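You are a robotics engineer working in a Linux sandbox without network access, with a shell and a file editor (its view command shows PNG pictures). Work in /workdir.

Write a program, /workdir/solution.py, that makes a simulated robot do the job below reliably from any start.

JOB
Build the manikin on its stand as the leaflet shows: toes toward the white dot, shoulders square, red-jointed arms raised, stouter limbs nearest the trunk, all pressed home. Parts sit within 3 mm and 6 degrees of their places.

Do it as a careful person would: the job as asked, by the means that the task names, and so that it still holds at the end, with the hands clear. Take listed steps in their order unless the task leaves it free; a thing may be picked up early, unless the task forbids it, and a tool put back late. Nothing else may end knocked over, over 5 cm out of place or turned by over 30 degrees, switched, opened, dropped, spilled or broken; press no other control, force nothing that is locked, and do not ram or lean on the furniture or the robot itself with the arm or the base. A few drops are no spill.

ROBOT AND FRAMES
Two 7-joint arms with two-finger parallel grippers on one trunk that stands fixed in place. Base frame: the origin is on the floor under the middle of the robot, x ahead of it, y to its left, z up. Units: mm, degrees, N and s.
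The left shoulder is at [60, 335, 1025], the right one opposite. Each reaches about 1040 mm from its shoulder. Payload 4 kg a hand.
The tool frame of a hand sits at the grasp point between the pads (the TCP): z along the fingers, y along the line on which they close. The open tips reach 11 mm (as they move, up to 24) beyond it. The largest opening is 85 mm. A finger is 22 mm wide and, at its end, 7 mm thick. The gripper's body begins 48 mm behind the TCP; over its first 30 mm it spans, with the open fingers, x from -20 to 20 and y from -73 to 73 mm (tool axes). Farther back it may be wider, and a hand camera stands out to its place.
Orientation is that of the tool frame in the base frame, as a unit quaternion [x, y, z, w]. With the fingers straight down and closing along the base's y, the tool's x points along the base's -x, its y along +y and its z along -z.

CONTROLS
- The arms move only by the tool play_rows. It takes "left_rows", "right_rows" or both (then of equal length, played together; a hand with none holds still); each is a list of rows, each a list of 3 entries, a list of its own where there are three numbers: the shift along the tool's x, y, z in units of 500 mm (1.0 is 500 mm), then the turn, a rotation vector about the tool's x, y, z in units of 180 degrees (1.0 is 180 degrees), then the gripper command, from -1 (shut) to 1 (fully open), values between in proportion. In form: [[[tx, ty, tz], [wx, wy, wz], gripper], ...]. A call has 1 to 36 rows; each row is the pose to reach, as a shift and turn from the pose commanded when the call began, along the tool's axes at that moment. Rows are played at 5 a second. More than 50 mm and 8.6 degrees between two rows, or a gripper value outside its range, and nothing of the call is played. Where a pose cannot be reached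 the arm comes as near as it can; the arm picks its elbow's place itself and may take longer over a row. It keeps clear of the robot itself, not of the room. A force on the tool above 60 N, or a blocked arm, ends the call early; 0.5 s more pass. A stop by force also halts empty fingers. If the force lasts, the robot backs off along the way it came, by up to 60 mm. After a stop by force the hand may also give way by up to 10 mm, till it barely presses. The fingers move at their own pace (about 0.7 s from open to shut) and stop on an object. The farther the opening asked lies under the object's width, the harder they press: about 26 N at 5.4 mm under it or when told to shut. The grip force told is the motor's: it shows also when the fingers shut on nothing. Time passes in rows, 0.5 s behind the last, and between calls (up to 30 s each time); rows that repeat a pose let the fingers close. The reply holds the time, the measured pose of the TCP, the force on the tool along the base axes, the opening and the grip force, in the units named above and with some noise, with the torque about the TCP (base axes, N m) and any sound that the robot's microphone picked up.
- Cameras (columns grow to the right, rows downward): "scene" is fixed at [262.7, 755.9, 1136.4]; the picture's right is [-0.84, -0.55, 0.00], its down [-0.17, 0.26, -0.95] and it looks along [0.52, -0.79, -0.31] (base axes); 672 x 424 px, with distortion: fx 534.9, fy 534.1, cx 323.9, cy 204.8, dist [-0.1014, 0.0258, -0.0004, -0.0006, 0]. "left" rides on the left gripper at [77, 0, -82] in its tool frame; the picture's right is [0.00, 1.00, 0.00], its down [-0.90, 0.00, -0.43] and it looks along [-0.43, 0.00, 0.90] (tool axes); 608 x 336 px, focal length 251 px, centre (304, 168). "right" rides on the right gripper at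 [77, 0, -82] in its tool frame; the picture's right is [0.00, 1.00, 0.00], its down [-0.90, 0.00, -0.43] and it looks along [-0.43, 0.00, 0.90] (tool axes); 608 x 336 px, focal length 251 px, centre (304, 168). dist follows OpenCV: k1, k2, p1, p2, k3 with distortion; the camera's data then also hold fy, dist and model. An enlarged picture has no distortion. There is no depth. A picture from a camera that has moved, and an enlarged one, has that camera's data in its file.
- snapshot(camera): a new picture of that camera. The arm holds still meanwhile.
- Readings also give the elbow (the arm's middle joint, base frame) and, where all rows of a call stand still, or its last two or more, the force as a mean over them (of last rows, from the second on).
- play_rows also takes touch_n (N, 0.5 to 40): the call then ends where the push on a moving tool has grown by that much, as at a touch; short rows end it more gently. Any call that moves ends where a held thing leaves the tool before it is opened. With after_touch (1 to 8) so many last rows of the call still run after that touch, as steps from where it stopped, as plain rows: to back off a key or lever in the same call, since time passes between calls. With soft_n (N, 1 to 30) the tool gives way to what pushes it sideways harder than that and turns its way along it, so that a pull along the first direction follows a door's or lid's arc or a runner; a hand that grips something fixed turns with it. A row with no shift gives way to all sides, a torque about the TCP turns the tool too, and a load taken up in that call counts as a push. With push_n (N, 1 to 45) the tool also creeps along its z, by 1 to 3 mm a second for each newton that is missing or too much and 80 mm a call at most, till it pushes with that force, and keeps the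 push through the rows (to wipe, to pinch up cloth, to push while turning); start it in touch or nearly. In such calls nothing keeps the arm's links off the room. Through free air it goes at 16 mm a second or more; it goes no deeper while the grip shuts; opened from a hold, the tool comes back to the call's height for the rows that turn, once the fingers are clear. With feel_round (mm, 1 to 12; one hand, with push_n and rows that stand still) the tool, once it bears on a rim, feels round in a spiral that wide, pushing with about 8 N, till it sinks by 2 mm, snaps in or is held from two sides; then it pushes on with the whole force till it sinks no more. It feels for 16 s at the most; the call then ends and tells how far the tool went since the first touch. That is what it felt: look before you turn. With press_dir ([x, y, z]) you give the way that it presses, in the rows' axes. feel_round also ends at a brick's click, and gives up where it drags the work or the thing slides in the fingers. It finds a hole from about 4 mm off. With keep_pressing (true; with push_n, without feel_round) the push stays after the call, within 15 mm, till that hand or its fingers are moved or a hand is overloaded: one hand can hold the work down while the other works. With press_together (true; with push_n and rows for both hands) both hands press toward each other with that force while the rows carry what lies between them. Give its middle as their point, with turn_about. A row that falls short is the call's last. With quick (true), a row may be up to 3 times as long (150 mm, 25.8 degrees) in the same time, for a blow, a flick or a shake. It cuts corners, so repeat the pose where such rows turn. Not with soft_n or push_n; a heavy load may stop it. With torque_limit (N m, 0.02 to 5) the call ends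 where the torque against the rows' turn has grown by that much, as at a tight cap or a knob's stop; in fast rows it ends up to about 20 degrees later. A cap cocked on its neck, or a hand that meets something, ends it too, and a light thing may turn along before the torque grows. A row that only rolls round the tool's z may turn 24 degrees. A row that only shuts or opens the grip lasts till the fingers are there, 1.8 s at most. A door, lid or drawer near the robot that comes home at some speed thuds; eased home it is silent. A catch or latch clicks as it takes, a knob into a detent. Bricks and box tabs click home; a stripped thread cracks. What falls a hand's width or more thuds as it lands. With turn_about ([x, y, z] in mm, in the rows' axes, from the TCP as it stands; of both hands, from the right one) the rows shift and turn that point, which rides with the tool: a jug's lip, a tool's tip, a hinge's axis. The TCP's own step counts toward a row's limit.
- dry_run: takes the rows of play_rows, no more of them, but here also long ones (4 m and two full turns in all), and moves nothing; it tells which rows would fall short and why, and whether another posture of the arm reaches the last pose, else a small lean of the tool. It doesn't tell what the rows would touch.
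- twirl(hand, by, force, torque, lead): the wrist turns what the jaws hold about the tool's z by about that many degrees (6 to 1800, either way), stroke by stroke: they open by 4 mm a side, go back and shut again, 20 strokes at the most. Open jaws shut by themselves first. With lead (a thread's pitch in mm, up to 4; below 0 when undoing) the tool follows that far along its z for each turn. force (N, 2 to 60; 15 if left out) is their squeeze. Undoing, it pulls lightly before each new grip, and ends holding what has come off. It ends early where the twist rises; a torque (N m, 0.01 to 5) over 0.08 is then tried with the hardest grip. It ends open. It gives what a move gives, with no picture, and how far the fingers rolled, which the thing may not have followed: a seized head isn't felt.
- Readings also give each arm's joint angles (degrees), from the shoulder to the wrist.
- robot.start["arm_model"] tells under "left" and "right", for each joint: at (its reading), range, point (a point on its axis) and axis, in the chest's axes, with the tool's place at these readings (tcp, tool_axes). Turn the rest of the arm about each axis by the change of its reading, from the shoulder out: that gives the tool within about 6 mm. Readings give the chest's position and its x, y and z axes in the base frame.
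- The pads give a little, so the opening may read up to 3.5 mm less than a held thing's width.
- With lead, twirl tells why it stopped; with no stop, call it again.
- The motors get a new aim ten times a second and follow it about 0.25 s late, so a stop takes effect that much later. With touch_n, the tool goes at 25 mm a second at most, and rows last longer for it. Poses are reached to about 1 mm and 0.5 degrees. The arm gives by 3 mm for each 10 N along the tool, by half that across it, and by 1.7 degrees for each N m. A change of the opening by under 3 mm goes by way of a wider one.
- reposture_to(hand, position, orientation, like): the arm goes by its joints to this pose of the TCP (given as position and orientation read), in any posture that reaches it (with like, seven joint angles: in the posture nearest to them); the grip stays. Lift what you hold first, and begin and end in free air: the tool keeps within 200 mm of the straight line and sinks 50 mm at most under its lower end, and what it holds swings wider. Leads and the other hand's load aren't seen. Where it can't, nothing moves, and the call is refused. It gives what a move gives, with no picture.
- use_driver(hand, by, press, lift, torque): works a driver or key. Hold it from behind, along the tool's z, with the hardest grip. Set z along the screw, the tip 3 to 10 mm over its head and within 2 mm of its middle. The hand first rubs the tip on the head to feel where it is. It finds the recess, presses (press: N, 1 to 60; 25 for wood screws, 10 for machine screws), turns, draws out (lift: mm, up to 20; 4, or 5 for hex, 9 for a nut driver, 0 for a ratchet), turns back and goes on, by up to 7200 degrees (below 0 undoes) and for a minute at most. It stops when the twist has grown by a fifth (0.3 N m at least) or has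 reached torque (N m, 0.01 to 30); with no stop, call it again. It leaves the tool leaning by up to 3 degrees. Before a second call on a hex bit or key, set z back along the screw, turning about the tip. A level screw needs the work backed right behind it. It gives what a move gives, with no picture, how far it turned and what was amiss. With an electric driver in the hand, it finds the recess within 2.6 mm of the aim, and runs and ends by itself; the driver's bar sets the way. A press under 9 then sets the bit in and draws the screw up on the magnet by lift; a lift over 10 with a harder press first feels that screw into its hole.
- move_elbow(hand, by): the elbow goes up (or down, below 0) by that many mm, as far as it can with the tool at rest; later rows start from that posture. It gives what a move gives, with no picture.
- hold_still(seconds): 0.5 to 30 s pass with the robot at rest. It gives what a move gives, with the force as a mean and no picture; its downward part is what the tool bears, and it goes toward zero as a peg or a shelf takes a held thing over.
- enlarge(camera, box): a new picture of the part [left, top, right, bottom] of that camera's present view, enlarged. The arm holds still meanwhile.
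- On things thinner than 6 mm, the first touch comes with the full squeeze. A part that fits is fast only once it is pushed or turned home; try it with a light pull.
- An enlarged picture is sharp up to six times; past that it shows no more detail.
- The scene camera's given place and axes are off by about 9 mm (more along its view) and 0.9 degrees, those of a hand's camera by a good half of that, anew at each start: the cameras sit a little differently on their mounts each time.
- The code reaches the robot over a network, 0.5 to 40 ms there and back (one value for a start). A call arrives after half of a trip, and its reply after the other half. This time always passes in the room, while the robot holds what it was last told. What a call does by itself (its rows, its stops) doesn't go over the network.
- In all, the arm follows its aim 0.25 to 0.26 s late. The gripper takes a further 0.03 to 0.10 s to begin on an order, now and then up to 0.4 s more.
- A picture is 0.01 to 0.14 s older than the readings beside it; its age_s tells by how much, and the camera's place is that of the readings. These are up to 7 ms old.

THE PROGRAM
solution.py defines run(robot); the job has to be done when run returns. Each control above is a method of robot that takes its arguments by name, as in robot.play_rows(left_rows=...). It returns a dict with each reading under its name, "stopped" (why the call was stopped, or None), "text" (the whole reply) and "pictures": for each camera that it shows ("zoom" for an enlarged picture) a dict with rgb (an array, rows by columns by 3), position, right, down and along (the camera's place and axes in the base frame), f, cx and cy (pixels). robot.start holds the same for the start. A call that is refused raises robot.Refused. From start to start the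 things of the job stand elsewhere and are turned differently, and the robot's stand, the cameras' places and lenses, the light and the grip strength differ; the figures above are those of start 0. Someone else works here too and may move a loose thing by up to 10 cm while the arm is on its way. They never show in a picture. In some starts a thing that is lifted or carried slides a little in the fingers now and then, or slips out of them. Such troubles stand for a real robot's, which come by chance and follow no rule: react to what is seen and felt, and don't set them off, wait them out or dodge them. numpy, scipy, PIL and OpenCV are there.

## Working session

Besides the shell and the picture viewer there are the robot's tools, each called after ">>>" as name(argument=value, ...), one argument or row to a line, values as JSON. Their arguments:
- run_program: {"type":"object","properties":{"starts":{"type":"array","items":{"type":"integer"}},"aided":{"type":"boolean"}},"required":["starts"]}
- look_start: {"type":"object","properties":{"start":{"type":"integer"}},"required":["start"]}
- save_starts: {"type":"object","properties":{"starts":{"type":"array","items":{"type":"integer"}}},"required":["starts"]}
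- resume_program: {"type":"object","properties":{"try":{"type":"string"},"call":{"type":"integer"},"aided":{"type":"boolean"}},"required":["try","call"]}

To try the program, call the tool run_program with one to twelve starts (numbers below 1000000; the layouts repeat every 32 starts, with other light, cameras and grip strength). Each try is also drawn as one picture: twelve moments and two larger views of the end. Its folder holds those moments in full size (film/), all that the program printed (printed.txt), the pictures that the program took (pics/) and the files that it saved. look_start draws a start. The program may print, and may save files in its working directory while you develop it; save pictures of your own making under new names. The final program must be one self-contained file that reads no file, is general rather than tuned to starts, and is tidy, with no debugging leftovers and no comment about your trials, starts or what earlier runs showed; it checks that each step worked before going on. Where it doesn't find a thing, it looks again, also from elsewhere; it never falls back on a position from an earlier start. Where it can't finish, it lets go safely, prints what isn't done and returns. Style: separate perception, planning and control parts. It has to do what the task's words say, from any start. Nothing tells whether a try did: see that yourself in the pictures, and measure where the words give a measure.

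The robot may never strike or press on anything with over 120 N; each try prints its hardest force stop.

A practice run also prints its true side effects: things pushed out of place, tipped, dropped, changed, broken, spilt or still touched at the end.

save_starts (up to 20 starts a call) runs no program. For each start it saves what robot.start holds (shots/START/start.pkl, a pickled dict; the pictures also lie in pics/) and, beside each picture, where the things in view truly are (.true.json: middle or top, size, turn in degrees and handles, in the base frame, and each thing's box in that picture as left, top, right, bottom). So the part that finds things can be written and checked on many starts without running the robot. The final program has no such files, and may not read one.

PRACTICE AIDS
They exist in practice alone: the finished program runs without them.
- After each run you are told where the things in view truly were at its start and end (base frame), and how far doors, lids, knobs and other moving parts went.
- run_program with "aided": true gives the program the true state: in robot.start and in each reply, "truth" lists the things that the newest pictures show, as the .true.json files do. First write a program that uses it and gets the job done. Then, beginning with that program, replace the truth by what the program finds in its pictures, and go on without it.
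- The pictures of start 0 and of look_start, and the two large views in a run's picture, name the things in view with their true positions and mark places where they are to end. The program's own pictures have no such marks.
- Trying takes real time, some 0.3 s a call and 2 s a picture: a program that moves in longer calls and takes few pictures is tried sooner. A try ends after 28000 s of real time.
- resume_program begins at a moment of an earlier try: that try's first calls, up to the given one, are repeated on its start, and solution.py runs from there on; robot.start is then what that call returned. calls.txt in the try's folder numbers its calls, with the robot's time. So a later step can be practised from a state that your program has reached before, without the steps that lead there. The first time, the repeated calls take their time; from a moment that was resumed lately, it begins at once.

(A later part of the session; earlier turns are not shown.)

```bash
cd /workdir; cat src/3_finding.py src/5_control.py
```

```text
def plan_view(view, image, height, xs, ys):
    """An image of the view, laid flat on a level plane over the grid xs, ys."""
    grid = np.dstack(np.meshgrid(xs, ys, [height], indexing="ij"))
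    return cv2.remap(image, view.project(grid).astype(np.float32), None, cv2.INTER_LINEAR, borderMode=cv2.BORDER_REPLICATE)


def spot_stand(view, table):
    """Roughly where the middle of the stand's top is: the most disc-like patch of brown on the table."""
    xs, ys = np.arange(520, 960, 3.0), np.arange(-420, 420, 3.0)
    brown = plan_view(view, np.clip(view.warmth - view.yellowness, 0, 1), table + STAND_HEIGHT / 2, xs, ys)
    radius = np.hypot(*np.mgrid[-27:28, -27:28]) * 3
    disc, ring = radius < STAND_RADIUS - 6, (radius > STAND_RADIUS + 10) & (radius < 81)
    match = cv2.filter2D(brown, -1, disc / disc.sum() - ring / ring.sum())
    row, column = np.unravel_index(match.argmax(), match.shape)
    return np.array([xs[row], ys[column], table + STAND_HEIGHT]) if match.max() > 0.2 else None


def find_stand(view, middle, others=()):
    """Fits the stand near that middle: first its rim, then the white dot and the pins."""
    disc = Body(Kind("disc", 0, STAND.pieces[0]), shift(middle + (0, 6, 0)))
    disc = fit(disc, [view], [5, 5, 4, 0, 0, 0], others).body
    poses = [disc.pose @ shift(0, -6, 0) @ turn("z", yaw) @ shift(0, 6, 0) for yaw in range(0, 360, 3)]
    circle = np.c_[np.cos(np.arange(12) * np.pi / 6), np.sin(np.arange(12) * np.pi / 6), np.zeros(12)]
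    inner, outer = (cv2.remap(np.log(view.rgb[..., 2] + 8), view.project(apply(np.array(poses), STAND.pieces[1].centre + r * circle))
                              .astype(np.float32), None, cv2.INTER_LINEAR, borderMode=cv2.BORDER_REPLICATE) for r in (3, 10))
    stand = Body(STAND, poses[np.argmax(inner.mean(1) - outer.mean(1))])
    return fit(stand, [view], [2, 2, 2, 0.5, 0.5, 3], others)


def calibrate(sightings, mounts):
    """Sets the mounts so that all sightings (view, fitted stand) agree, and gives the stand."""
    seen = [inverse(view.pose) @ stand.pose for view, stand in sightings]
    level = levelled(sightings[0][1].pose)

    def misses(x):
        mounts[0].step, mounts[1].step, mounts[1].offset = x[:6], x[6:12], x[12:15]
        stand = level @ pose_of([*x[15:18], 0, 0, x[18]])
        out = [x[:15] / ([4] * 3 + [0.4] * 3 + [4] * 3 + [0.4] * 3 + [1] * 3)]
        for (view, _), relative in zip(sightings, seen):
            found = view.pose @ relative
            miss, ray = found[:3, 3] - stand[:3, 3], unit(stand[:3, 3] - view.pose[:3, 3])
            out += [np.cross(ray, miss) / 0.15, [ray @ miss / 1.0], step_of(inverse(stand) @ found)[3:] / (0.6, 0.6, 0.25)]
        return np.concatenate(out)

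    start = np.r_[mounts[0].step, mounts[1].step, mounts[1].offset, np.zeros(4)]
    x = least_squares(misses, least_squares(misses, start).x, loss="soft_l1", f_scale=1.5).x
    return Body(STAND, level @ pose_of([*x[15:18], 0, 0, x[18]])), np.sqrt(np.mean(misses(x) ** 2))


def find_mats(view, table):
    """The blue mats that lie wholly in the view."""
    xs, ys = np.arange(540, 960, 2.0), np.arange(-560, 560, 2.0)
    warmth = plan_view(view, view.warmth, table + MAT_HEIGHT, xs, ys)
    blue = cv2.morphologyEx((warmth < np.median(warmth) - 0.27).astype(np.uint8), cv2.MORPH_OPEN, np.ones((5, 5), np.uint8))
    for contour in cv2.findContours(blue, cv2.RETR_EXTERNAL, cv2.CHAIN_APPROX_SIMPLE)[0]:
        (row, column), (length, width), angle = cv2.minAreaRect(contour[..., ::-1].copy())
        pose = shift(xs[0] + 2 * row, ys[0] + 2 * column, table) @ turn("z", angle)
        mat = Body(Kind("mat", 180, block((-length, -width, 0), (length, width, MAT_HEIGHT))), pose)
        if min(length, width) > 40 and view.shows(view.project(apply(pose, mat.kind.points))).all():
            yield mat


@dataclass
class Patch:
    """A patch of wood colour in a view: its pixels, their middle, and about where that lies."""
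    rows: np.ndarray
    columns: np.ndarray
    pixel: np.ndarray
    spot: np.ndarray
    whole: bool


def wood_in(view, ground, known):
    """Where a view shows wood that the known bodies don't explain, and where it shows those bodies."""
    scale = view.scale(view.on_level(view.size / 2, ground.table))
    window = np.ones((int(50 * scale) | 1,) * 2, np.uint8)
    backdrop = cv2.morphologyEx(cv2.medianBlur(view.warmth, 5), cv2.MORPH_OPEN, window)
    wood = (view.warmth - backdrop > 0.22 + 0.35 * np.clip(-backdrop, 0, 1)) | (view.rgb[..., :2].min(2) > 245)
    brush = np.ones((3, 3), np.uint8)
    stand, parts = (cv2.dilate(view.silhouette(bodies).astype(np.uint8), brush, iterations=int(scale) + 1) > 0
                    for bodies in ([ground.stand], [body for body in known if body is not ground.stand]))
    if (stand & ~parts).any():
        warmth, yellowness, _ = np.median(view.tones[stand & ~parts], 0)
        wood[stand] = ((abs(view.yellowness - yellowness) > 0.1) & (view.warmth > 0.5 * warmth))[stand]
    return cv2.morphologyEx((wood & ~parts).astype(np.uint8), cv2.MORPH_OPEN, brush), parts


def patches(view, ground, known):
    """The patches of wood colour, of a part's size, that the known bodies don't explain."""
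    count, labels, boxes, middles = cv2.connectedComponentsWithStats(wood_in(view, ground, known)[0])
    for label in range(1, count):
        left, top, width, height, area = boxes[label]
        spot = view.on_level(middles[label], ground.table + 15)
        if 45 < area / view.scale(spot) ** 2 < 4000:
            rows, columns = np.nonzero(labels == label)
            if np.percentile(view.warmth[rows, columns], 85) > WOOD_WARMTH:
                whole = view.shows(np.array([[left, top], [left + width, top + height]]), 2).all()
                yield Patch(rows, columns, middles[label], spot, whole)


def overlap(body, view, patch):
    """How well a body's silhouette covers a patch, and its pose slid along the ground to where it does so best."""
    corner = np.array([patch.columns.min(), patch.rows.min()]) - 40
    drawn = np.zeros((np.ptp(patch.rows) + 80, np.ptp(patch.columns) + 80), np.uint8)
    for piece in body.kind.pieces[::-1]:
        hull = cv2.convexHull(((view.project(apply(body.pose, piece.points)) - corner) * 8).astype(np.int32))
        cv2.fillConvexPoly(drawn, hull, 1 if piece.material == "steel" else 2, shift=3)
    moments = cv2.moments((drawn == 2).astype(np.uint8))
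    middle = np.array([moments["m10"], moments["m01"]]) / max(moments["m00"], 1)
    move = (patch.pixel - corner - middle).round().astype(int)
    covered = np.roll(drawn, move[::-1], (0, 1))[patch.rows - corner[1], patch.columns - corner[0]]
    slide = view.on_level(patch.pixel, body.centre[2]) - view.on_level(middle + corner, body.centre[2])
    return (covered == 2).sum() / (moments["m00"] + (covered == 0).sum()), shift(slide) @ body.pose


def find_standing(view, patch, kinds, ground, others):
    """The part of these kinds that, standing on a mat, explains a patch best; None where none does."""
    guesses = []
    for kind in kinds:
        rise = kind.centre[2] * UP
        spot = view.on_level(patch.pixel, ground.table + MAT_HEIGHT + rise[2]) - rise
        tried = [(*overlap(Body(kind, kind.set_down(turn("z", heading), spot)), view, patch), kind)
                 for heading in range(0, max(kind.period, 1), 15)]
        guesses += sorted(tried, key=lambda guess: -guess[0])[:1 + (kind is FOOT)]
    guesses.sort(key=lambda guess: -guess[0])
    results = [(1.5, None)]
    for share, pose, kind in guesses[:5]:
        if share > max(0.5, guesses[0][0] - 0.1):
            found = fit(Body(kind, pose), [view], [1, 1, 0.3, 0, 0, 6 * (kind.period > 0)], others)
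            if found.good:
                results.append((found.support + overlap(found.body, view, patch)[0], found.body))
    return max(results, key=lambda result: result[0])[1]


class Hull:
    """The room about a spot that unexplained wood may fill, as several views have it."""
    CELL = 1.5

    def __init__(self, views, spot, ground, known):
        self.cells = np.moveaxis(np.mgrid[-51:52:self.CELL, -51:52:self.CELL, -3:70:self.CELL], 0, -1) + (*spot[:2], ground.table)
        votes = []
        for view in views:
            wood, hidden = wood_in(view, ground, known)
            vote = np.pad(np.where(wood, view.warmth > WOOD_WARMTH, -1) * ~hidden, 1)
            pixels = np.clip(view.project(self.cells).round().astype(int) + 1, 0, view.size + 1)
            votes.append(vote[pixels[..., 1], pixels[..., 0]])
        agreed = np.maximum(np.sum(votes, 0), 0) / np.maximum(np.abs(votes).sum(0), 0.6 * len(views))
        self.filled = gaussian_filter(agreed ** 2 * (self.cells[..., 2] > ground.level(self.cells, -2)), 0.8, mode="constant")

    def holds(self, points):
        """How surely wood lies at these points."""
        index = ((points - self.cells[0, 0, 0]) / self.CELL).round().astype(int)
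        return self.filled[tuple(np.moveaxis(np.clip(index, 0, np.array(self.filled.shape) - 1), -1, 0))]

    def best_pose(self, kind):
        """The pose in which a part fills the hull best, and how well it does."""
        random = np.random.default_rng(0)
        points = 0.9 * (random.permutation(np.concatenate([piece.skin for piece in kind.pieces if piece.material != "steel"]))[:100] - kind.centre)
        chance = gaussian_filter(self.filled, 2).ravel() ** 4 + 1e-12
        steps = np.c_[random.choice(self.cells.reshape(-1, 3), 20000, p=chance / chance.sum()),
                      Rotation.from_quat(random.normal(size=(20000, 4))).as_rotvec(degrees=True)]
        for scatter in (2, 1.4, 1, 0.6, 0.3, 0):
            merit = self.holds(apply(pose_of(steps), points)).mean(1)
            best = steps[np.argsort(-merit)[:60]]
            steps = np.vstack([best, np.repeat(best, 50, 0) + random.normal(size=(3000, 6)) * scatter * (1, 1, 1, 6, 6, 6)])
        return pose_of(best[0]) @ shift(-kind.centre), merit.max()


def tumble(body, views, others):
    """Fits a body that is free to shift and turn every way, over again while it gains."""
    best = Fit(body, [])
    for _ in range(4):
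        about = best.body.pose @ shift(body.kind.centre)
        found = fit(best.body, views, [1.2, 1.2, 1.5, 5, 5, 8 * (body.kind.period > 0)], others, about)
        if found.support < best.support + 0.02:
            break
        best = found
    return best


def settled(body, ground):
    """The body in the nearest pose in which it lies still on level ground."""
    up = body.pose[2, :3]
    ups = np.concatenate([(rest @ alike(body.kind))[:, 2, :3] for rest in body.kind.rests])
    nearest = ups[np.argmax(ups @ up)]
    tip = pose_of(np.r_[0, 0, 0, np.cross(nearest, up) / np.sinc(angle_between(nearest, up) / 180) * 180 / np.pi])
    return Body(body.kind, body.kind.set_down(frame(body.pose[:3, :3]) @ tip, np.r_[body.centre[:2], ground.level(body.centre)]))


def is_borne(body, ground, others):
    """Whether a body can lie where it is: not in the ground, and on it or against something."""
    gap = (body.points[:, 2] - ground.level(body.points, -2)).min()
    return gap > -2.5 and (gap < 3 or any(np.linalg.norm(other.centre - body.centre) < other.kind.radius + body.kind.radius
                                          for other in others + ground.pegs))


def find_fallen(views, spot, kinds, ground, others):
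    """The part of these kinds that the views show near a spot, however it lies; None where they show none."""
    hull, results = Hull(views, spot, ground, others), [(0.72, None)]
    for kind in kinds:
        pose, share = hull.best_pose(kind)
        ways = [turn("ZX", [spin, flip]) for spin in range(0, max(kind.period, 1), 90) for flip in (0, 180)] if share > 0.4 else []
        for way in ways:
            free = tumble(Body(kind, pose @ shift(kind.centre) @ way @ shift(-kind.centre)), views, others)
            level = fit(settled(free.body, ground), views, [1.2, 1.2, 0.3, 0, 0, 5], others)
            results += [(found.support + bonus, found.body) for found, bonus in ((free, 0), (level, 0.03))
                        if is_borne(found.body, ground, others)]
    return max(results, key=lambda result: result[0])[1]
# ========================================================================= control

class Setback(Exception):
    """A step did not work; looking again and trying anew may help."""


class Arm:
    """One arm with its gripper and camera."""

    def __init__(self, robot, name):
        self.robot, self.name, self.reading = robot, name, robot.start
        chest = frame(np.transpose(robot.start["chest axes"]), robot.start["chest position"])
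        self.joints = Joints(robot.start["arm_model"][name], chest, SIDES[name])
        self.reach = Reach(SIDES[name], self.joints.points[1])
        self.mount, self.bias = Mount(), np.zeros(3)
        self.opening, self.held, self.snaps = 85.0, None, 0

    # ----- readings

    def call(self, control, **arguments):
        try:
            return getattr(self.robot, control)(**arguments)
        except self.robot.Refused as refusal:
            raise Setback(f"the {self.name} arm refused: {refusal}")

    def note(self, reading):
        """Takes in the reply to a move, and gives why that was stopped, if it was."""
        self.reading = reading
        heard = "".join(re.findall("^heard.*", reading["text"], re.MULTILINE))
        self.snaps += heard.count("snap") - heard.count("pop")
        if self.held and (self.width < 3 or "left the tool" in (reading["stopped"] or "")):
            lost, self.held = self.held, None
            raise Setback(f"the {lost.kind.name} slipped out of the fingers")
        return reading["stopped"]

    def read(self, what):
        return np.array(self.reading[f"{self.name}_{what}"], float)

    @property
    def pose(self):
        """The tool's pose in the frame in which the cameras measure."""
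        return frame(Rotation.from_quat(self.read("orientation")).as_matrix(), self.read("position") + self.bias)

    @property
    def width(self):
        return float(self.read("gripper_width"))

    @property
    def force(self):
        return self.read("mean force" if f"{self.name}_mean force" in self.reading else "contact_force")

    @property
    def load(self):
        """The held part where it is now."""
        return Body(self.held.kind, self.pose @ self.held.pose)

    # ----- moves

    def rows(self, poses):
        steps = [step_of(inverse(self.pose) @ pose) for pose in poses]
        command = float(np.clip(self.opening / 42.5 - 1, -1, 1))
        return {f"{self.name}_rows": [[(step[:3] / 500).tolist(), (step[3:] / 180).tolist(), command] for step in steps]}

    def play(self, poses, **options):
        return self.note(self.call("play_rows", **self.rows(poses), **options))

    def can_follow(self, way):
        verdict = self.call("dry_run", **self.rows(way))["text"]
        return all(float(mm) < 3 and float(degrees) < 2 for mm, degrees in re.findall(r"short by ([\d.]+) mm and ([\d.]+)", verdict))

    def follow(self, way, step=35.0, **options):
        """Moves along the waypoints; gives why it was stopped, if it was."""
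        poses = [pose for a, b in zip([self.pose] + way, way) for pose in between(a, b, step, 7)]
        while poses:
            batch, poses = poses[:18], poses[18:]
            stopped = self.play(batch + batch[-1:] * (1 if poses else 2), **options)
            if stopped:
                return stopped
        return None

    def go(self, *way, step=35.0, **options):
        """Moves along the waypoints through free air, and makes sure that it has arrived."""
        for way in (list(way), [way[-1]], [way[-1]]):
            stopped = self.follow(way, step, **options)
            if stopped:
                raise Setback(f"the {self.name} arm was {stopped}")
            miss = step_of(inverse(self.pose) @ way[-1])
            if np.linalg.norm(miss[:3]) < 3 and np.linalg.norm(miss[3:]) < 2:
                return
        raise Setback(f"the {self.name} arm does not reach its pose")

    def nudge(self, offset):
        """A short shift in the base frame, from the pose last commanded."""
        poses = between(self.pose, shift(offset) @ self.pose, 1.5)
        self.play(poses + poses[-1:] * 2)

    def settle(self, pose, within):
        """Nudges the tool, whose joints move by small jumps, till it is that near the pose: ahead, along the jaws and up."""
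        axes = np.array([np.cross(pose[:3, 1], UP), pose[:3, 1], UP])
        for _ in range(5):
            miss = pose[:3, 3] - self.pose[:3, 3]
            if np.linalg.norm(axes @ miss / within) < 1:
                return
            self.nudge(0.6 * miss)

    def reposture(self, pose, like):
        """Goes to a pose by the joints, into the posture nearest to those angles; gives whether there was a way."""
        try:
            reading = self.robot.reposture_to(hand=self.name, position=(pose[:3, 3] - self.bias).tolist(), like=like.tolist(),
                                              orientation=Rotation.from_matrix(pose[:3, :3]).as_quat().tolist())
        except self.robot.Refused:
            return False
        return not self.note(reading)

    def set_fingers(self, opening):
        self.opening = float(np.clip(opening, 0, 85))
        self.play([self.pose] * 3)

    def grip(self, kind, grasp):
        self.set_fingers(0)
        if self.width < 3 or abs(self.width - grasp.width + 1) > grasp.doubt:
            self.set_fingers(grasp.width + OPEN_TO_PICK)
            raise Setback(f"the fingers missed the {kind.name}")
        self.held = Body(kind, inverse(grasp.tool))

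    def let_go(self):
        self.held = None
        self.set_fingers(self.width + OPEN_TO_RELEASE)

    def withdraw(self):
        self.go(*[self.pose @ shift(0, 0, -distance) for distance in (3, 8, 16, 30, WITHDRAWAL)])

    def ease(self, rest, down):
        """Gives way to what pushes the tool sideways, while going down by so much; gives the force then."""
        self.nudge(0.17 * (self.force - rest) * (1, 1, 0) - down * UP)
        return self.force - rest

    def unload(self, rest):
        """Backs off until the tool barely presses."""
        for _ in range(8):
            force = self.force - rest
            if force[2] < 2.5 and np.linalg.norm(force[:2]) < 1.5:
                return
            self.ease(rest, -np.clip(0.7 * (force[2] - 1.5), 0, 5))

    # ----- pictures

    def take_in(self, picture):
        view = View(picture, self.mount)
        self.bias = view.tool[:3, 3] - self.read("position")
        return view

    def snapshot(self):
        return self.take_in(self.call("snapshot", camera=self.name)["pictures"][self.name])

    def zoom(self, points, margin=12.0):
        """An enlarged picture of those of the points that are in view, with a margin in mm; None if there are none."""
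        whole = self.robot.start["pictures"][self.name]
        size = np.array(whole["rgb"].shape[1::-1])
        seen = apply(inverse(self.pose @ CAMERA_MOUNT @ pose_of(self.mount.step)), np.atleast_2d(points))
        seen = seen[seen[:, 2] > 30]
        pixels = np.array([whole["cx"], whole["cy"]]) + whole["f"] * seen[:, :2] / seen[:, 2:]
        pixels = pixels[((pixels > 0) & (pixels < size)).all(1)]
        if not len(pixels):
            return None
        share = np.clip(((np.ptp(pixels, axis=0) + 2 * margin * whole["f"] / seen[:, 2].mean()) / size).max(), 1 / 6, 1)
        corner = np.clip((pixels.min(0) + pixels.max(0) - share * size) / 2, 0, size * (1 - share))
        box = np.r_[corner, corner + share * size].round().astype(int).tolist()
        return self.take_in(self.call("enlarge", camera=self.name, box=box)["pictures"]["zoom"])


class Insertion:
    """Puts the held part on its pin by feel.  seat is the tool's pose with the part home.

    A part is home when it snaps; the hip block, or a part that may have snapped before, when it stands a firm push."""

    def __init__(self, arm, seat, again=False):
        self.arm, self.seat, self.rest, self.home = arm, seat, arm.force, False
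        self.pin_length = 15 if arm.held.kind is HIP else 8
        self.silent = again or arm.held.kind is HIP
        arm.snaps = 0

    @property
    def offset(self):
        return self.arm.pose[:3, 3] - self.seat[:3, 3]

    @property
    def on_pin(self):
        return self.home or self.offset[2] < self.pin_length - 2

    def press(self):
        """Presses down, giving way sideways, till the part is home or goes no farther; gives whether it is on the pin."""
        arm = self.arm
        for _ in range(14):
            if self.offset[2] > 3 and (arm.force - self.rest)[2] < 1:
                arm.follow([shift((-0.5 - self.offset[2]) * UP) @ arm.pose], step=1.5, touch_n=4)
            down = self.offset[2] < 1.5 and arm.snaps > 0
            push = arm.ease(self.rest, 0.0 if down else np.clip(0.4 * (arm.force - self.rest)[2], 1.5, 3))[2]
            self.home = arm.snaps > 0 or self.silent and self.offset[2] < 1.5 and push > 6
            if self.home and self.offset[2] < 1.5 or push > (10 if self.on_pin else 5):
                break
            if self.offset[2] < -5:
                raise Setback(f"the {arm.held.kind.name} meets no pin")
        on_pin = self.on_pin
        arm.unload(self.rest)
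        return on_pin

    def find_pin(self):
        """Lowers the part; while it lands on its rim, hops to where the pin most likely is.  Gives whether it went on."""
        aims = np.mgrid[-3:3.1:0.25, -3:3.1:0.25].reshape(2, -1).T
        chance = (1 + (aims ** 2).sum(1) / 2) ** -3

        def catches(offsets):
            return 1 / (1 + (np.linalg.norm(offsets, axis=-1) / 1.1) ** 4)

        height = self.pin_length + 1.7
        for _ in range(4):
            above = shift(aims[np.argmax(catches(aims[:, None] - aims) @ chance)], height) @ self.seat
            self.arm.go(at_height(self.arm.pose, above[2, 3]), above, step=3)
            self.arm.settle(above, (0.5, 0.5, 1.2))
            if self.press():
                return True
            chance *= 1 - 0.9 * catches(aims - self.offset[:2])
            height = max(height, self.offset[2] + 2)
        return False
```

```bash
cd /workdir; cat src/4_planning.py
```

```text
# ======================================================================== planning

SIDES = {"left": 1, "right": -1}
WRIST_LENGTH, LONGEST_REACH = 309.5, 724.0
OPEN_TO_PICK, OPEN_TO_RELEASE = 11.0, 3.5
APPROACH, WITHDRAWAL, STAND_OFF = 110.0, 60.0, 27.0


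def box_distance(points, boxes):
    outside = np.maximum(boxes[:, 0] - points[..., None, :], points[..., None, :] - boxes[:, 1])
    return np.linalg.norm(np.maximum(outside, 0), axis=-1) + np.minimum(outside.max(-1), 0)


def clearance(pose, boxes, bodies, ground, enough=6.0):
    """The smallest gap between boxes at that pose and the bodies or the ground, counted up to enough."""
    shares = np.array(list(itertools.product((0, 0.5, 1), repeat=3)))[:, None]
    points = apply(pose, (boxes[:, 0] + shares * (boxes[:, 1] - boxes[:, 0])).reshape(-1, 3))
    gap = min(enough, (points[:, 2] - ground.level(points, 3)).min())
    if gap < 0:
        return gap
    bodies, to_boxes = [*bodies, *ground.pegs], inverse(pose)
    rough = box_distance(apply(to_boxes, [body.centre for body in bodies]), boxes)
    for body, distances in zip(bodies, rough):
        near = distances - body.kind.radius < gap
        if near.any():
            gap = min(gap, box_distance(apply(to_boxes @ body.pose, body.kind.skin), boxes[near]).min())
    return gap


class Reach:
    """What tool poses suit an arm.  Poses that have just failed are shunned."""

    def __init__(self, side, shoulder):
        self.side, self.shoulder, self.shunned = side, shoulder, []

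    def stretch(self, tool):
        return np.linalg.norm(tool[..., :3, 3] - WRIST_LENGTH * tool[..., :3, 2] - self.shoulder, axis=-1)

    def strain(self, tool):
        """A cost that grows as the arm stretches or twists, infinite out of reach."""
        stretch, outward = self.stretch(tool), unit((tool[..., :3, 3] - self.shoulder) * (1, 1, 0))
        twist = abs(wrapped(bearing(tool[..., :3, 1]) + 90 - bearing(outward)))
        cost = (np.maximum(stretch - 670, 0) / 40) ** 2 + (twist / 70) ** 2 + 10 * abs(tool[..., 2, 1])
        cost += np.maximum(-self.side * tool[..., 1, 3] - 80, 0) / 100
        for pose in self.shunned:
            cost += 3 * (np.linalg.norm(((tool - pose) * (1, 1, 1, 0.01)), axis=(-2, -1)) < 0.4)
        possible = (stretch < LONGEST_REACH) & (stretch > 380) & (tool[..., 2, 2] < 0.3)
        return np.where(possible & ((tool[..., :3, 2] * outward).sum(-1) > -0.35), cost, np.inf)

    def home(self, height):
        return shift(600, 270 * self.side, height) @ leaning(-10 * self.side, 42)

    def staging(self, tool, table):
        """A pose high over the arm's own side, turned like this one, at which it can change its posture."""
        poses = np.array([frame(tool[:3, :3], (x, 320 * self.side, table + 240)) for x in range(480, 760, 20)])
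        return poses[np.argmin(abs(self.stretch(poses) - 560))]


@dataclass
class Grasp:
    """The tool's pose in the part's frame, the part's width there and its doubt, and how much worse it is than the best."""
    tool: np.ndarray
    width: float
    cost: float = 0.0
    doubt: float = 3.5


def pad_placings(tool, across_jaws, cost, skew=0.0, doubt=3.5):
    """Grasps that bring different points of the pads to the tool's origin; across_jaws is what lies between them."""
    width, middle = np.ptp(across_jaws), (across_jaws.min() + across_jaws.max()) / 2
    for across, depth in [(0, 11), (0, 7), (0, 4), (5, 6), (-5, 6), (7, 4), (-7, 4), (8, 3), (-8, 3), (9, 2), (-9, 2)]:
        margin = min(11 - abs(across), depth) - width / 3 * np.sin(np.radians(skew))
        near_edge = 0.4 * max(7 - margin, 0) + max(3 - margin, 0)
        yield Grasp(tool @ shift(-across, middle, depth - fingertip(width)), width, cost + near_edge, doubt)


@cache
def grasps(kind, usual):
    """Ways to hold a part with the jaws closing square to its axis, best first: the usual ones, or all."""
    spins = {0: [0], 180: [0, 10, -10, 20, -20, 90], 360: [0, 180] if usual else [0, 180, 90, -90]}[kind.period]
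    leans, rolls = ((35, 45), (0,)) if usual else ((25, 35, 45, 55, 65, 72, 80, 90, 100, 115, 135, 155), (0, 180))
    found = []
    for spin, lean, roll, (front, height) in itertools.product(spins, leans, rolls, GRIP_POINTS[kind]):
        tool = shift(0, front, height) @ leaning(90 + spin, lean) @ turn("z", roll)
        around, skew = apply(inverse(tool), kind.skin), abs(wrapped(spin, 90))
        may_roll = 8 + skew if kind is HAND and spin != 90 else 0
        cost = (skew / 14) ** 2 + abs(lean - 42) / 15 + 0.1 * abs(front) + may_roll
        found += pad_placings(tool, around[np.hypot(around[:, 0], around[:, 2]) < 9, 1], cost, skew)
    return sorted(found, key=lambda grasp: grasp.cost)


def rough_grasps(part):
    """Ways to pick up a fallen part with level jaws from any side, best first.  It may swing round as they close."""
    found = []
    for heading, lean in itertools.product(range(-120, 121, 12), (5, 20, 35, 50, 65)):
        tool = inverse(part.pose) @ shift(part.centre) @ leaning(heading, lean)
        askew = 4 * np.sin(np.radians(2 * angle_between(tool[:3, 1], UP))) ** 2
        found += pad_placings(tool, apply(inverse(tool), part.kind.skin)[:, 1], askew, doubt=np.inf)
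    return sorted(found, key=lambda grasp: grasp.cost)


def best_pose(reach, grasp, poses, gap_at, limit):
    """Of the part's poses the one that costs the least strain and tightness, if that's under the limit: cost and pose."""
    tools = poses @ grasp.tool
    strains, best = reach.strain(tools), (limit, None)
    for index in np.argsort(strains):
        if strains[index] >= best[0]:
            break
        gap = gap_at(tools[index])
        if gap >= 0.5 and strains[index] + 2.5 / gap - 2.5 / 6 < best[0]:
            best = strains[index] + 2.5 / gap - 2.5 / 6, poses[index]
    return best


def plan_taking(reach, grasp, poses, bodies, ground, limit=np.inf):
    def gap_at(tool):
        gap = clearance(tool, gripper_boxes(grasp.width), bodies, ground)
        return gap if gap < 0.5 else min(gap, clearance(tool, swept(gripper_boxes(grasp.width + OPEN_TO_PICK), APPROACH), bodies, ground))

    return best_pose(reach, grasp, poses, gap_at, limit)


def plan_leaving(reach, grasp, poses, bodies, ground, limit=np.inf):
    def gap_at(tool):
        boxes = gripper_boxes(grasp.width + OPEN_TO_RELEASE)
        gap = clearance(tool, swept(boxes, WITHDRAWAL), bodies, ground)
        return gap if gap < 0.5 else min(gap, *[clearance(shift(rise * UP) @ tool, boxes, bodies, ground) for rise in (5, 11)])

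    return best_pose(reach, grasp, poses, gap_at, limit)


@dataclass
class Move:
    """One part's way: the hand, the grasp, and the part's pose as it is taken and as it is left."""
    hand: str
    part: Body
    grasp: Grasp
    taken: np.ndarray
    left: np.ndarray
    cost: float


def best_move(reaches, part, choices, here, there, others, ground, limit=30.0):
    """The best move with one of these grasps from one of the poses here to one there, if it costs under the limit."""
    best = None
    for grasp, (hand, reach) in itertools.product(choices, reaches.items()):
        least = grasp.cost + reach.strain(there @ grasp.tool).min()
        if least >= limit:
            continue
        cost, taken = plan_taking(reach, grasp, here, others, ground, limit - least)
        if taken is not None:
            more, left = plan_leaving(reach, grasp, there, others, ground, limit - grasp.cost - cost)
            if left is not None:
                limit = grasp.cost + cost + more
                best = Move(hand, part, grasp, taken, left, limit)
    return best


def plan_move(reaches, part, goals, bodies, ground):
    """The best way for either hand to bring a part to one of the goal poses, or None."""
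    others = [body for body in bodies if body is not part]
    here, there = part.pose @ alike(part.kind), np.concatenate([goal @ alike(part.kind) for goal in goals])
    usual = best_move(reaches, part, grasps(part.kind, True), here, there, others, ground)
    if usual and usual.cost < 8:
        return usual
    return best_move(reaches, part, grasps(part.kind, False), here, there, others, ground, usual.cost if usual else 30) or usual


def plan_step(reaches, parts, seats, bodies, ground):
    """The next move of a leaflet's step, chosen so that the step's other part can follow: the move and its seat's index."""
    options = []
    for part, seat in itertools.product(parts, range(len(seats))):
        move = plan_move(reaches, part, [seats[seat]], bodies, ground)
        if move is None:
            continue
        rest = [body for body in bodies if body is not part] + [Body(part.kind, move.left)]
        later = [plan_move(reaches, other, [seats[1 - seat]], rest, ground) for other in parts if other is not part and len(seats) > 1]
        options.append((move.cost + sum(then.cost if then else 30 for then in later), move, seat))
    return min(options, key=lambda option: option[0], default=(0, None, None))[1:]


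def free_spot(side, bodies, ground):
    """A roomy, level spot in easy reach on that side."""
    spots = np.array([(x, y * side, 0.0) for x in range(620, 730, 10) for y in range(100, 440, 10)])
    spots[:, 2] = ground.level(spots)
    room = np.min([np.linalg.norm((spots - body.centre)[:, :2], axis=1) - body.kind.radius for body in [*bodies, *ground.pegs]], 0)
    level = ground.level(spots, 35) == ground.level(spots, -35)
    return spots[np.argmax(np.minimum(room, 60) - 100 * ~level - 0.08 * np.linalg.norm(spots[:, :2] - (660, 220 * side), axis=1))]


def ways_to_set_down(kind):
    """Orientations in which a part can be let go, each with the one that it then rests in.  A foot drops on its sole."""
    tilts = [turn("x", 40), turn("x", -40), turn("y", 28), turn("y", -28)] if kind is FOOT else []
    ways = [(rest, rest) for rest in kind.rests] + [(tilt, np.eye(4)) for tilt in tilts]
    return [(turn("z", heading) @ held, turn("z", heading) @ rest) for held, rest in ways for heading in (-90, 0, 180, 90)]


def plan_relay(reaches, part, seats, bodies, ground):
    """A move that sets a part down anew: so that it can go on to one of the seats, or at least nearer.  None if there is none."""
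    others, options = [body for body in bodies if body is not part], []
    for side, (held, rest) in itertools.product(SIDES.values(), ways_to_set_down(part.kind)):
        spot = free_spot(side, others, ground)
        move = plan_move(reaches, part, [part.kind.set_down(held, spot)], bodies, ground)
        if move:
            onward = plan_move(reaches, Body(part.kind, part.kind.set_down(rest, spot)), seats, others, ground)
            options.append((move.cost + (onward.cost if onward else 40 + 10 * rest[0, 2]), move))
    return min(options, key=lambda option: option[0], default=(0, None))[1]


def plan_rescue(reaches, part, bodies, ground):
    """A move that brings a part that is hard to get at into the open, lying as it does.  None if there is none."""
    others = [body for body in bodies if body is not part]
    spots = [free_spot(side, others, ground) for side in SIDES.values()]
    there = [part.kind.set_down(turn("z", heading) @ frame(part.pose[:3, :3]), spot) for spot in spots for heading in range(0, 360, 20)]
    return best_move(reaches, part, rough_grasps(part), part.pose[None], np.array(there), others, ground)


def between(start, end, step=35.0, twist=7.5):
    """Poses along the straight way from start to end, without start."""
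    change = step_of(inverse(start) @ end)
    count = int(np.ceil(max(np.linalg.norm(change[:3]) / step, np.linalg.norm(change[3:]) / twist, 1)))
    return list(start @ pose_of(np.arange(1, count + 1)[:, None] / count * change))


def at_height(pose, height):
    return shift(max(height - pose[2, 3], 0) * UP) @ pose


def room_about(tool, opening, held, bodies, ground):
    """The clearance of a hand and of the body that it holds (in the tool frame), counted up to 14."""
    gap = clearance(tool, gripper_boxes(opening), bodies, ground, 14)
    if held is not None:
        bounds = np.array([[held.kind.points.min(0), held.kind.points.max(0)]])
        gap = min(gap, clearance(tool @ held.pose, bounds, bodies, ground, 14))
    return gap


def stand_off(above, opening, held, bodies, ground):
    """A pose from which the hand's camera sees the held part and its pin, with a clear way on to the pose above the pin."""
    def room(pose):
        return min(room_about(tool, opening, held, bodies, ground) for tool in between(above, pose, 6))

    back = -STAND_OFF * unit(above[:3, 2] * (1, 1, 0))
    poses = [shift(apply(turn("z", swing), back) + rise * UP) @ above for rise in (0, 25, 70) for swing in (0, 45, -45, 85, -85)]
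    enough = min(room(above), 2) - 0.3
    return next((pose for pose in poses if room(pose) >= enough), above)


def route(reach, start, end, opening, bodies, ground, held=None):
    """Waypoints from start to end that keep the hand, and the body it holds, clear."""
    def gap_at(tool):
        return room_about(tool, opening, held, bodies, ground)

    def shortfall(way):
        poses = [pose for a, b in zip([start] + way, way) for pose in between(a, b, 10, 5)]
        return max(min(14, *[gap - 1 + 0.2 * np.linalg.norm(pose[:3, 3] - last[:3, 3]) for last, gap in ends]) - gap_at(pose)
                   for pose in poses)

    ends = [(start, gap_at(start)), (end, gap_at(end))]
    top = max(start[2, 3], end[2, 3])
    ways = [[end]]
    for rise in (0, 25, 55, 100):
        over = [at_height(start, top + rise), at_height(end, top + rise)]
        ways += [[over[0], end], [over[1], end], over + [end]]
    for rise in (0, 60, 130):
        ways.append([at_height(start, top + rise), reach.home(max(top + rise, ground.table + 150)), at_height(end, top + rise), end])
    tried = []
    for way in ways:
        tried.append(shortfall(way))
        if tried[-1] <= 0:
            return way
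    return ways[int(np.argmin(tried))]


def looking_at(point, heading, lean, distance, above=0.0, aside=0.0, roll=0.0):
    """The tool pose from which the camera sees the point that far above and aside of its picture's middle."""
    tool = leaning(heading, lean) @ turn("z", roll)
    ray = unit(np.array([np.tan(np.radians(aside)), -np.tan(np.radians(above)), 1]))
    return shift(point - apply(tool @ CAMERA_MOUNT, ray * distance)) @ tool


def hands_apart(one, other):
    """The gap between two hands at these tool poses, each taken from its fingers to behind its wrist."""
    spine = np.array([[0, 0, z] for z in range(0, -400, -30)] + [[70, 0, -85]])
    return np.linalg.norm(apply(one, spine)[:, None] - apply(other, spine), axis=2).min() - 120


def studying_poses(reach, spot, other_hand, bodies, ground):
    """Clear poses from which a hand sees a spot on the table from different sides."""
    def suits(pose):
        return (310 < reach.stretch(pose) < LONGEST_REACH - 10 and hands_apart(pose, other_hand) > 30
                and clearance(pose, gripper_boxes(20), bodies, ground, 20) >= 20)

    heading = np.clip(bearing(spot - reach.shoulder), -30, 30)
    for leans, above, aside in (((50, 40, 30, 20), 0, 35), ((56, 46, 36, 26), 20, 15), ((25, 35, 45), 3, 0),
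                                ((56, 46, 36, 26), 20, -15), ((50, 40, 30, 20), 0, -35)):
        poses = (looking_at(spot, heading, lean, 290, above, aside) for lean in leans)
        yield from itertools.islice(filter(suits, poses), 1)


def watching_pose(reach, point, table, busy=()):
    """A pose from which a hand sees the point from its own side, clear of the other hand's busy poses."""
    poses = []
    for distance, direction in ((250, 70), (260, 85), (290, 95), (340, 95), (420, 85)):
        tool = leaning(-reach.side * (direction - 45), 50)
        eye = point - apply(turn("z", -reach.side * direction), [distance, 0, 0])
        eye[2] = max(point[2] + 0.66 * distance, table + 215)
        poses.append(shift(eye - apply(tool, CAMERA_MOUNT[:3, 3])) @ tool)
        while reach.stretch(poses[-1]) > LONGEST_REACH - 15:
            poses[-1] = shift(-10, 0, 0) @ poses[-1]
        if all(hands_apart(poses[-1], pose) > 50 for pose in busy):
            break
    return poses[-1]


class Joints:
    """An arm's joints, to name the posture that it should take."""

    def __init__(self, model, chest, side):
        self.side, self.at, self.limits = side, np.array(model["at"]), np.transpose(model["range"])
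        self.points, self.axes = apply(chest, model["point"]), unit(np.array(model["axis"]) @ chest[:3, :3].T)
        self.tool = chest @ frame(np.transpose(model["tool_axes"]), model["tcp"])

    def forward(self, angles):
        """The tool's pose and the joints' places."""
        pose, places = np.eye(4), []
        for point, axis, change in zip(self.points, self.axes, angles - self.at):
            places.append(apply(pose, point))
            pose = pose @ shift(point) @ pose_of(np.r_[0, 0, 0, axis * change]) @ shift(-point)
        return pose @ self.tool, places

    def postures(self, goal, swivel=40):
        """Sets of joint angles for a tool pose, best first, with the elbow swung outward from straight up."""
        def misses(angles):
            tool, (_, shoulder, _, elbow, _, wrist, _) = self.forward(angles)
            outward = unit(np.cross(UP, wrist - shoulder))
            upward = np.cross(unit(wrist - shoulder), outward)
            swung = np.degrees(np.arctan2((elbow - shoulder) @ outward * self.side, (elbow - shoulder) @ upward))
            return np.r_[step_of(inverse(goal) @ tool) * (1, 1, 1, 3, 3, 3), 0.1 * (swung - swivel)]

        wrists = [(90, 40, -70), (20, 40, 90), (90, 40, 140), (-60, -40, 70), (-60, -40, -70), (90, -40, 0)]
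        tries = [least_squares(misses, [-20, 55, -55, 95, *wrist], bounds=self.limits, max_nfev=40) for wrist in wrists]
        found = []
        for result in sorted(tries, key=lambda result: round(result.cost, 1)):
            if not found or result.cost < 20 and all(abs(result.x - angles).max() > 60 for angles in found):
                found.append(result.x)
        return found
```

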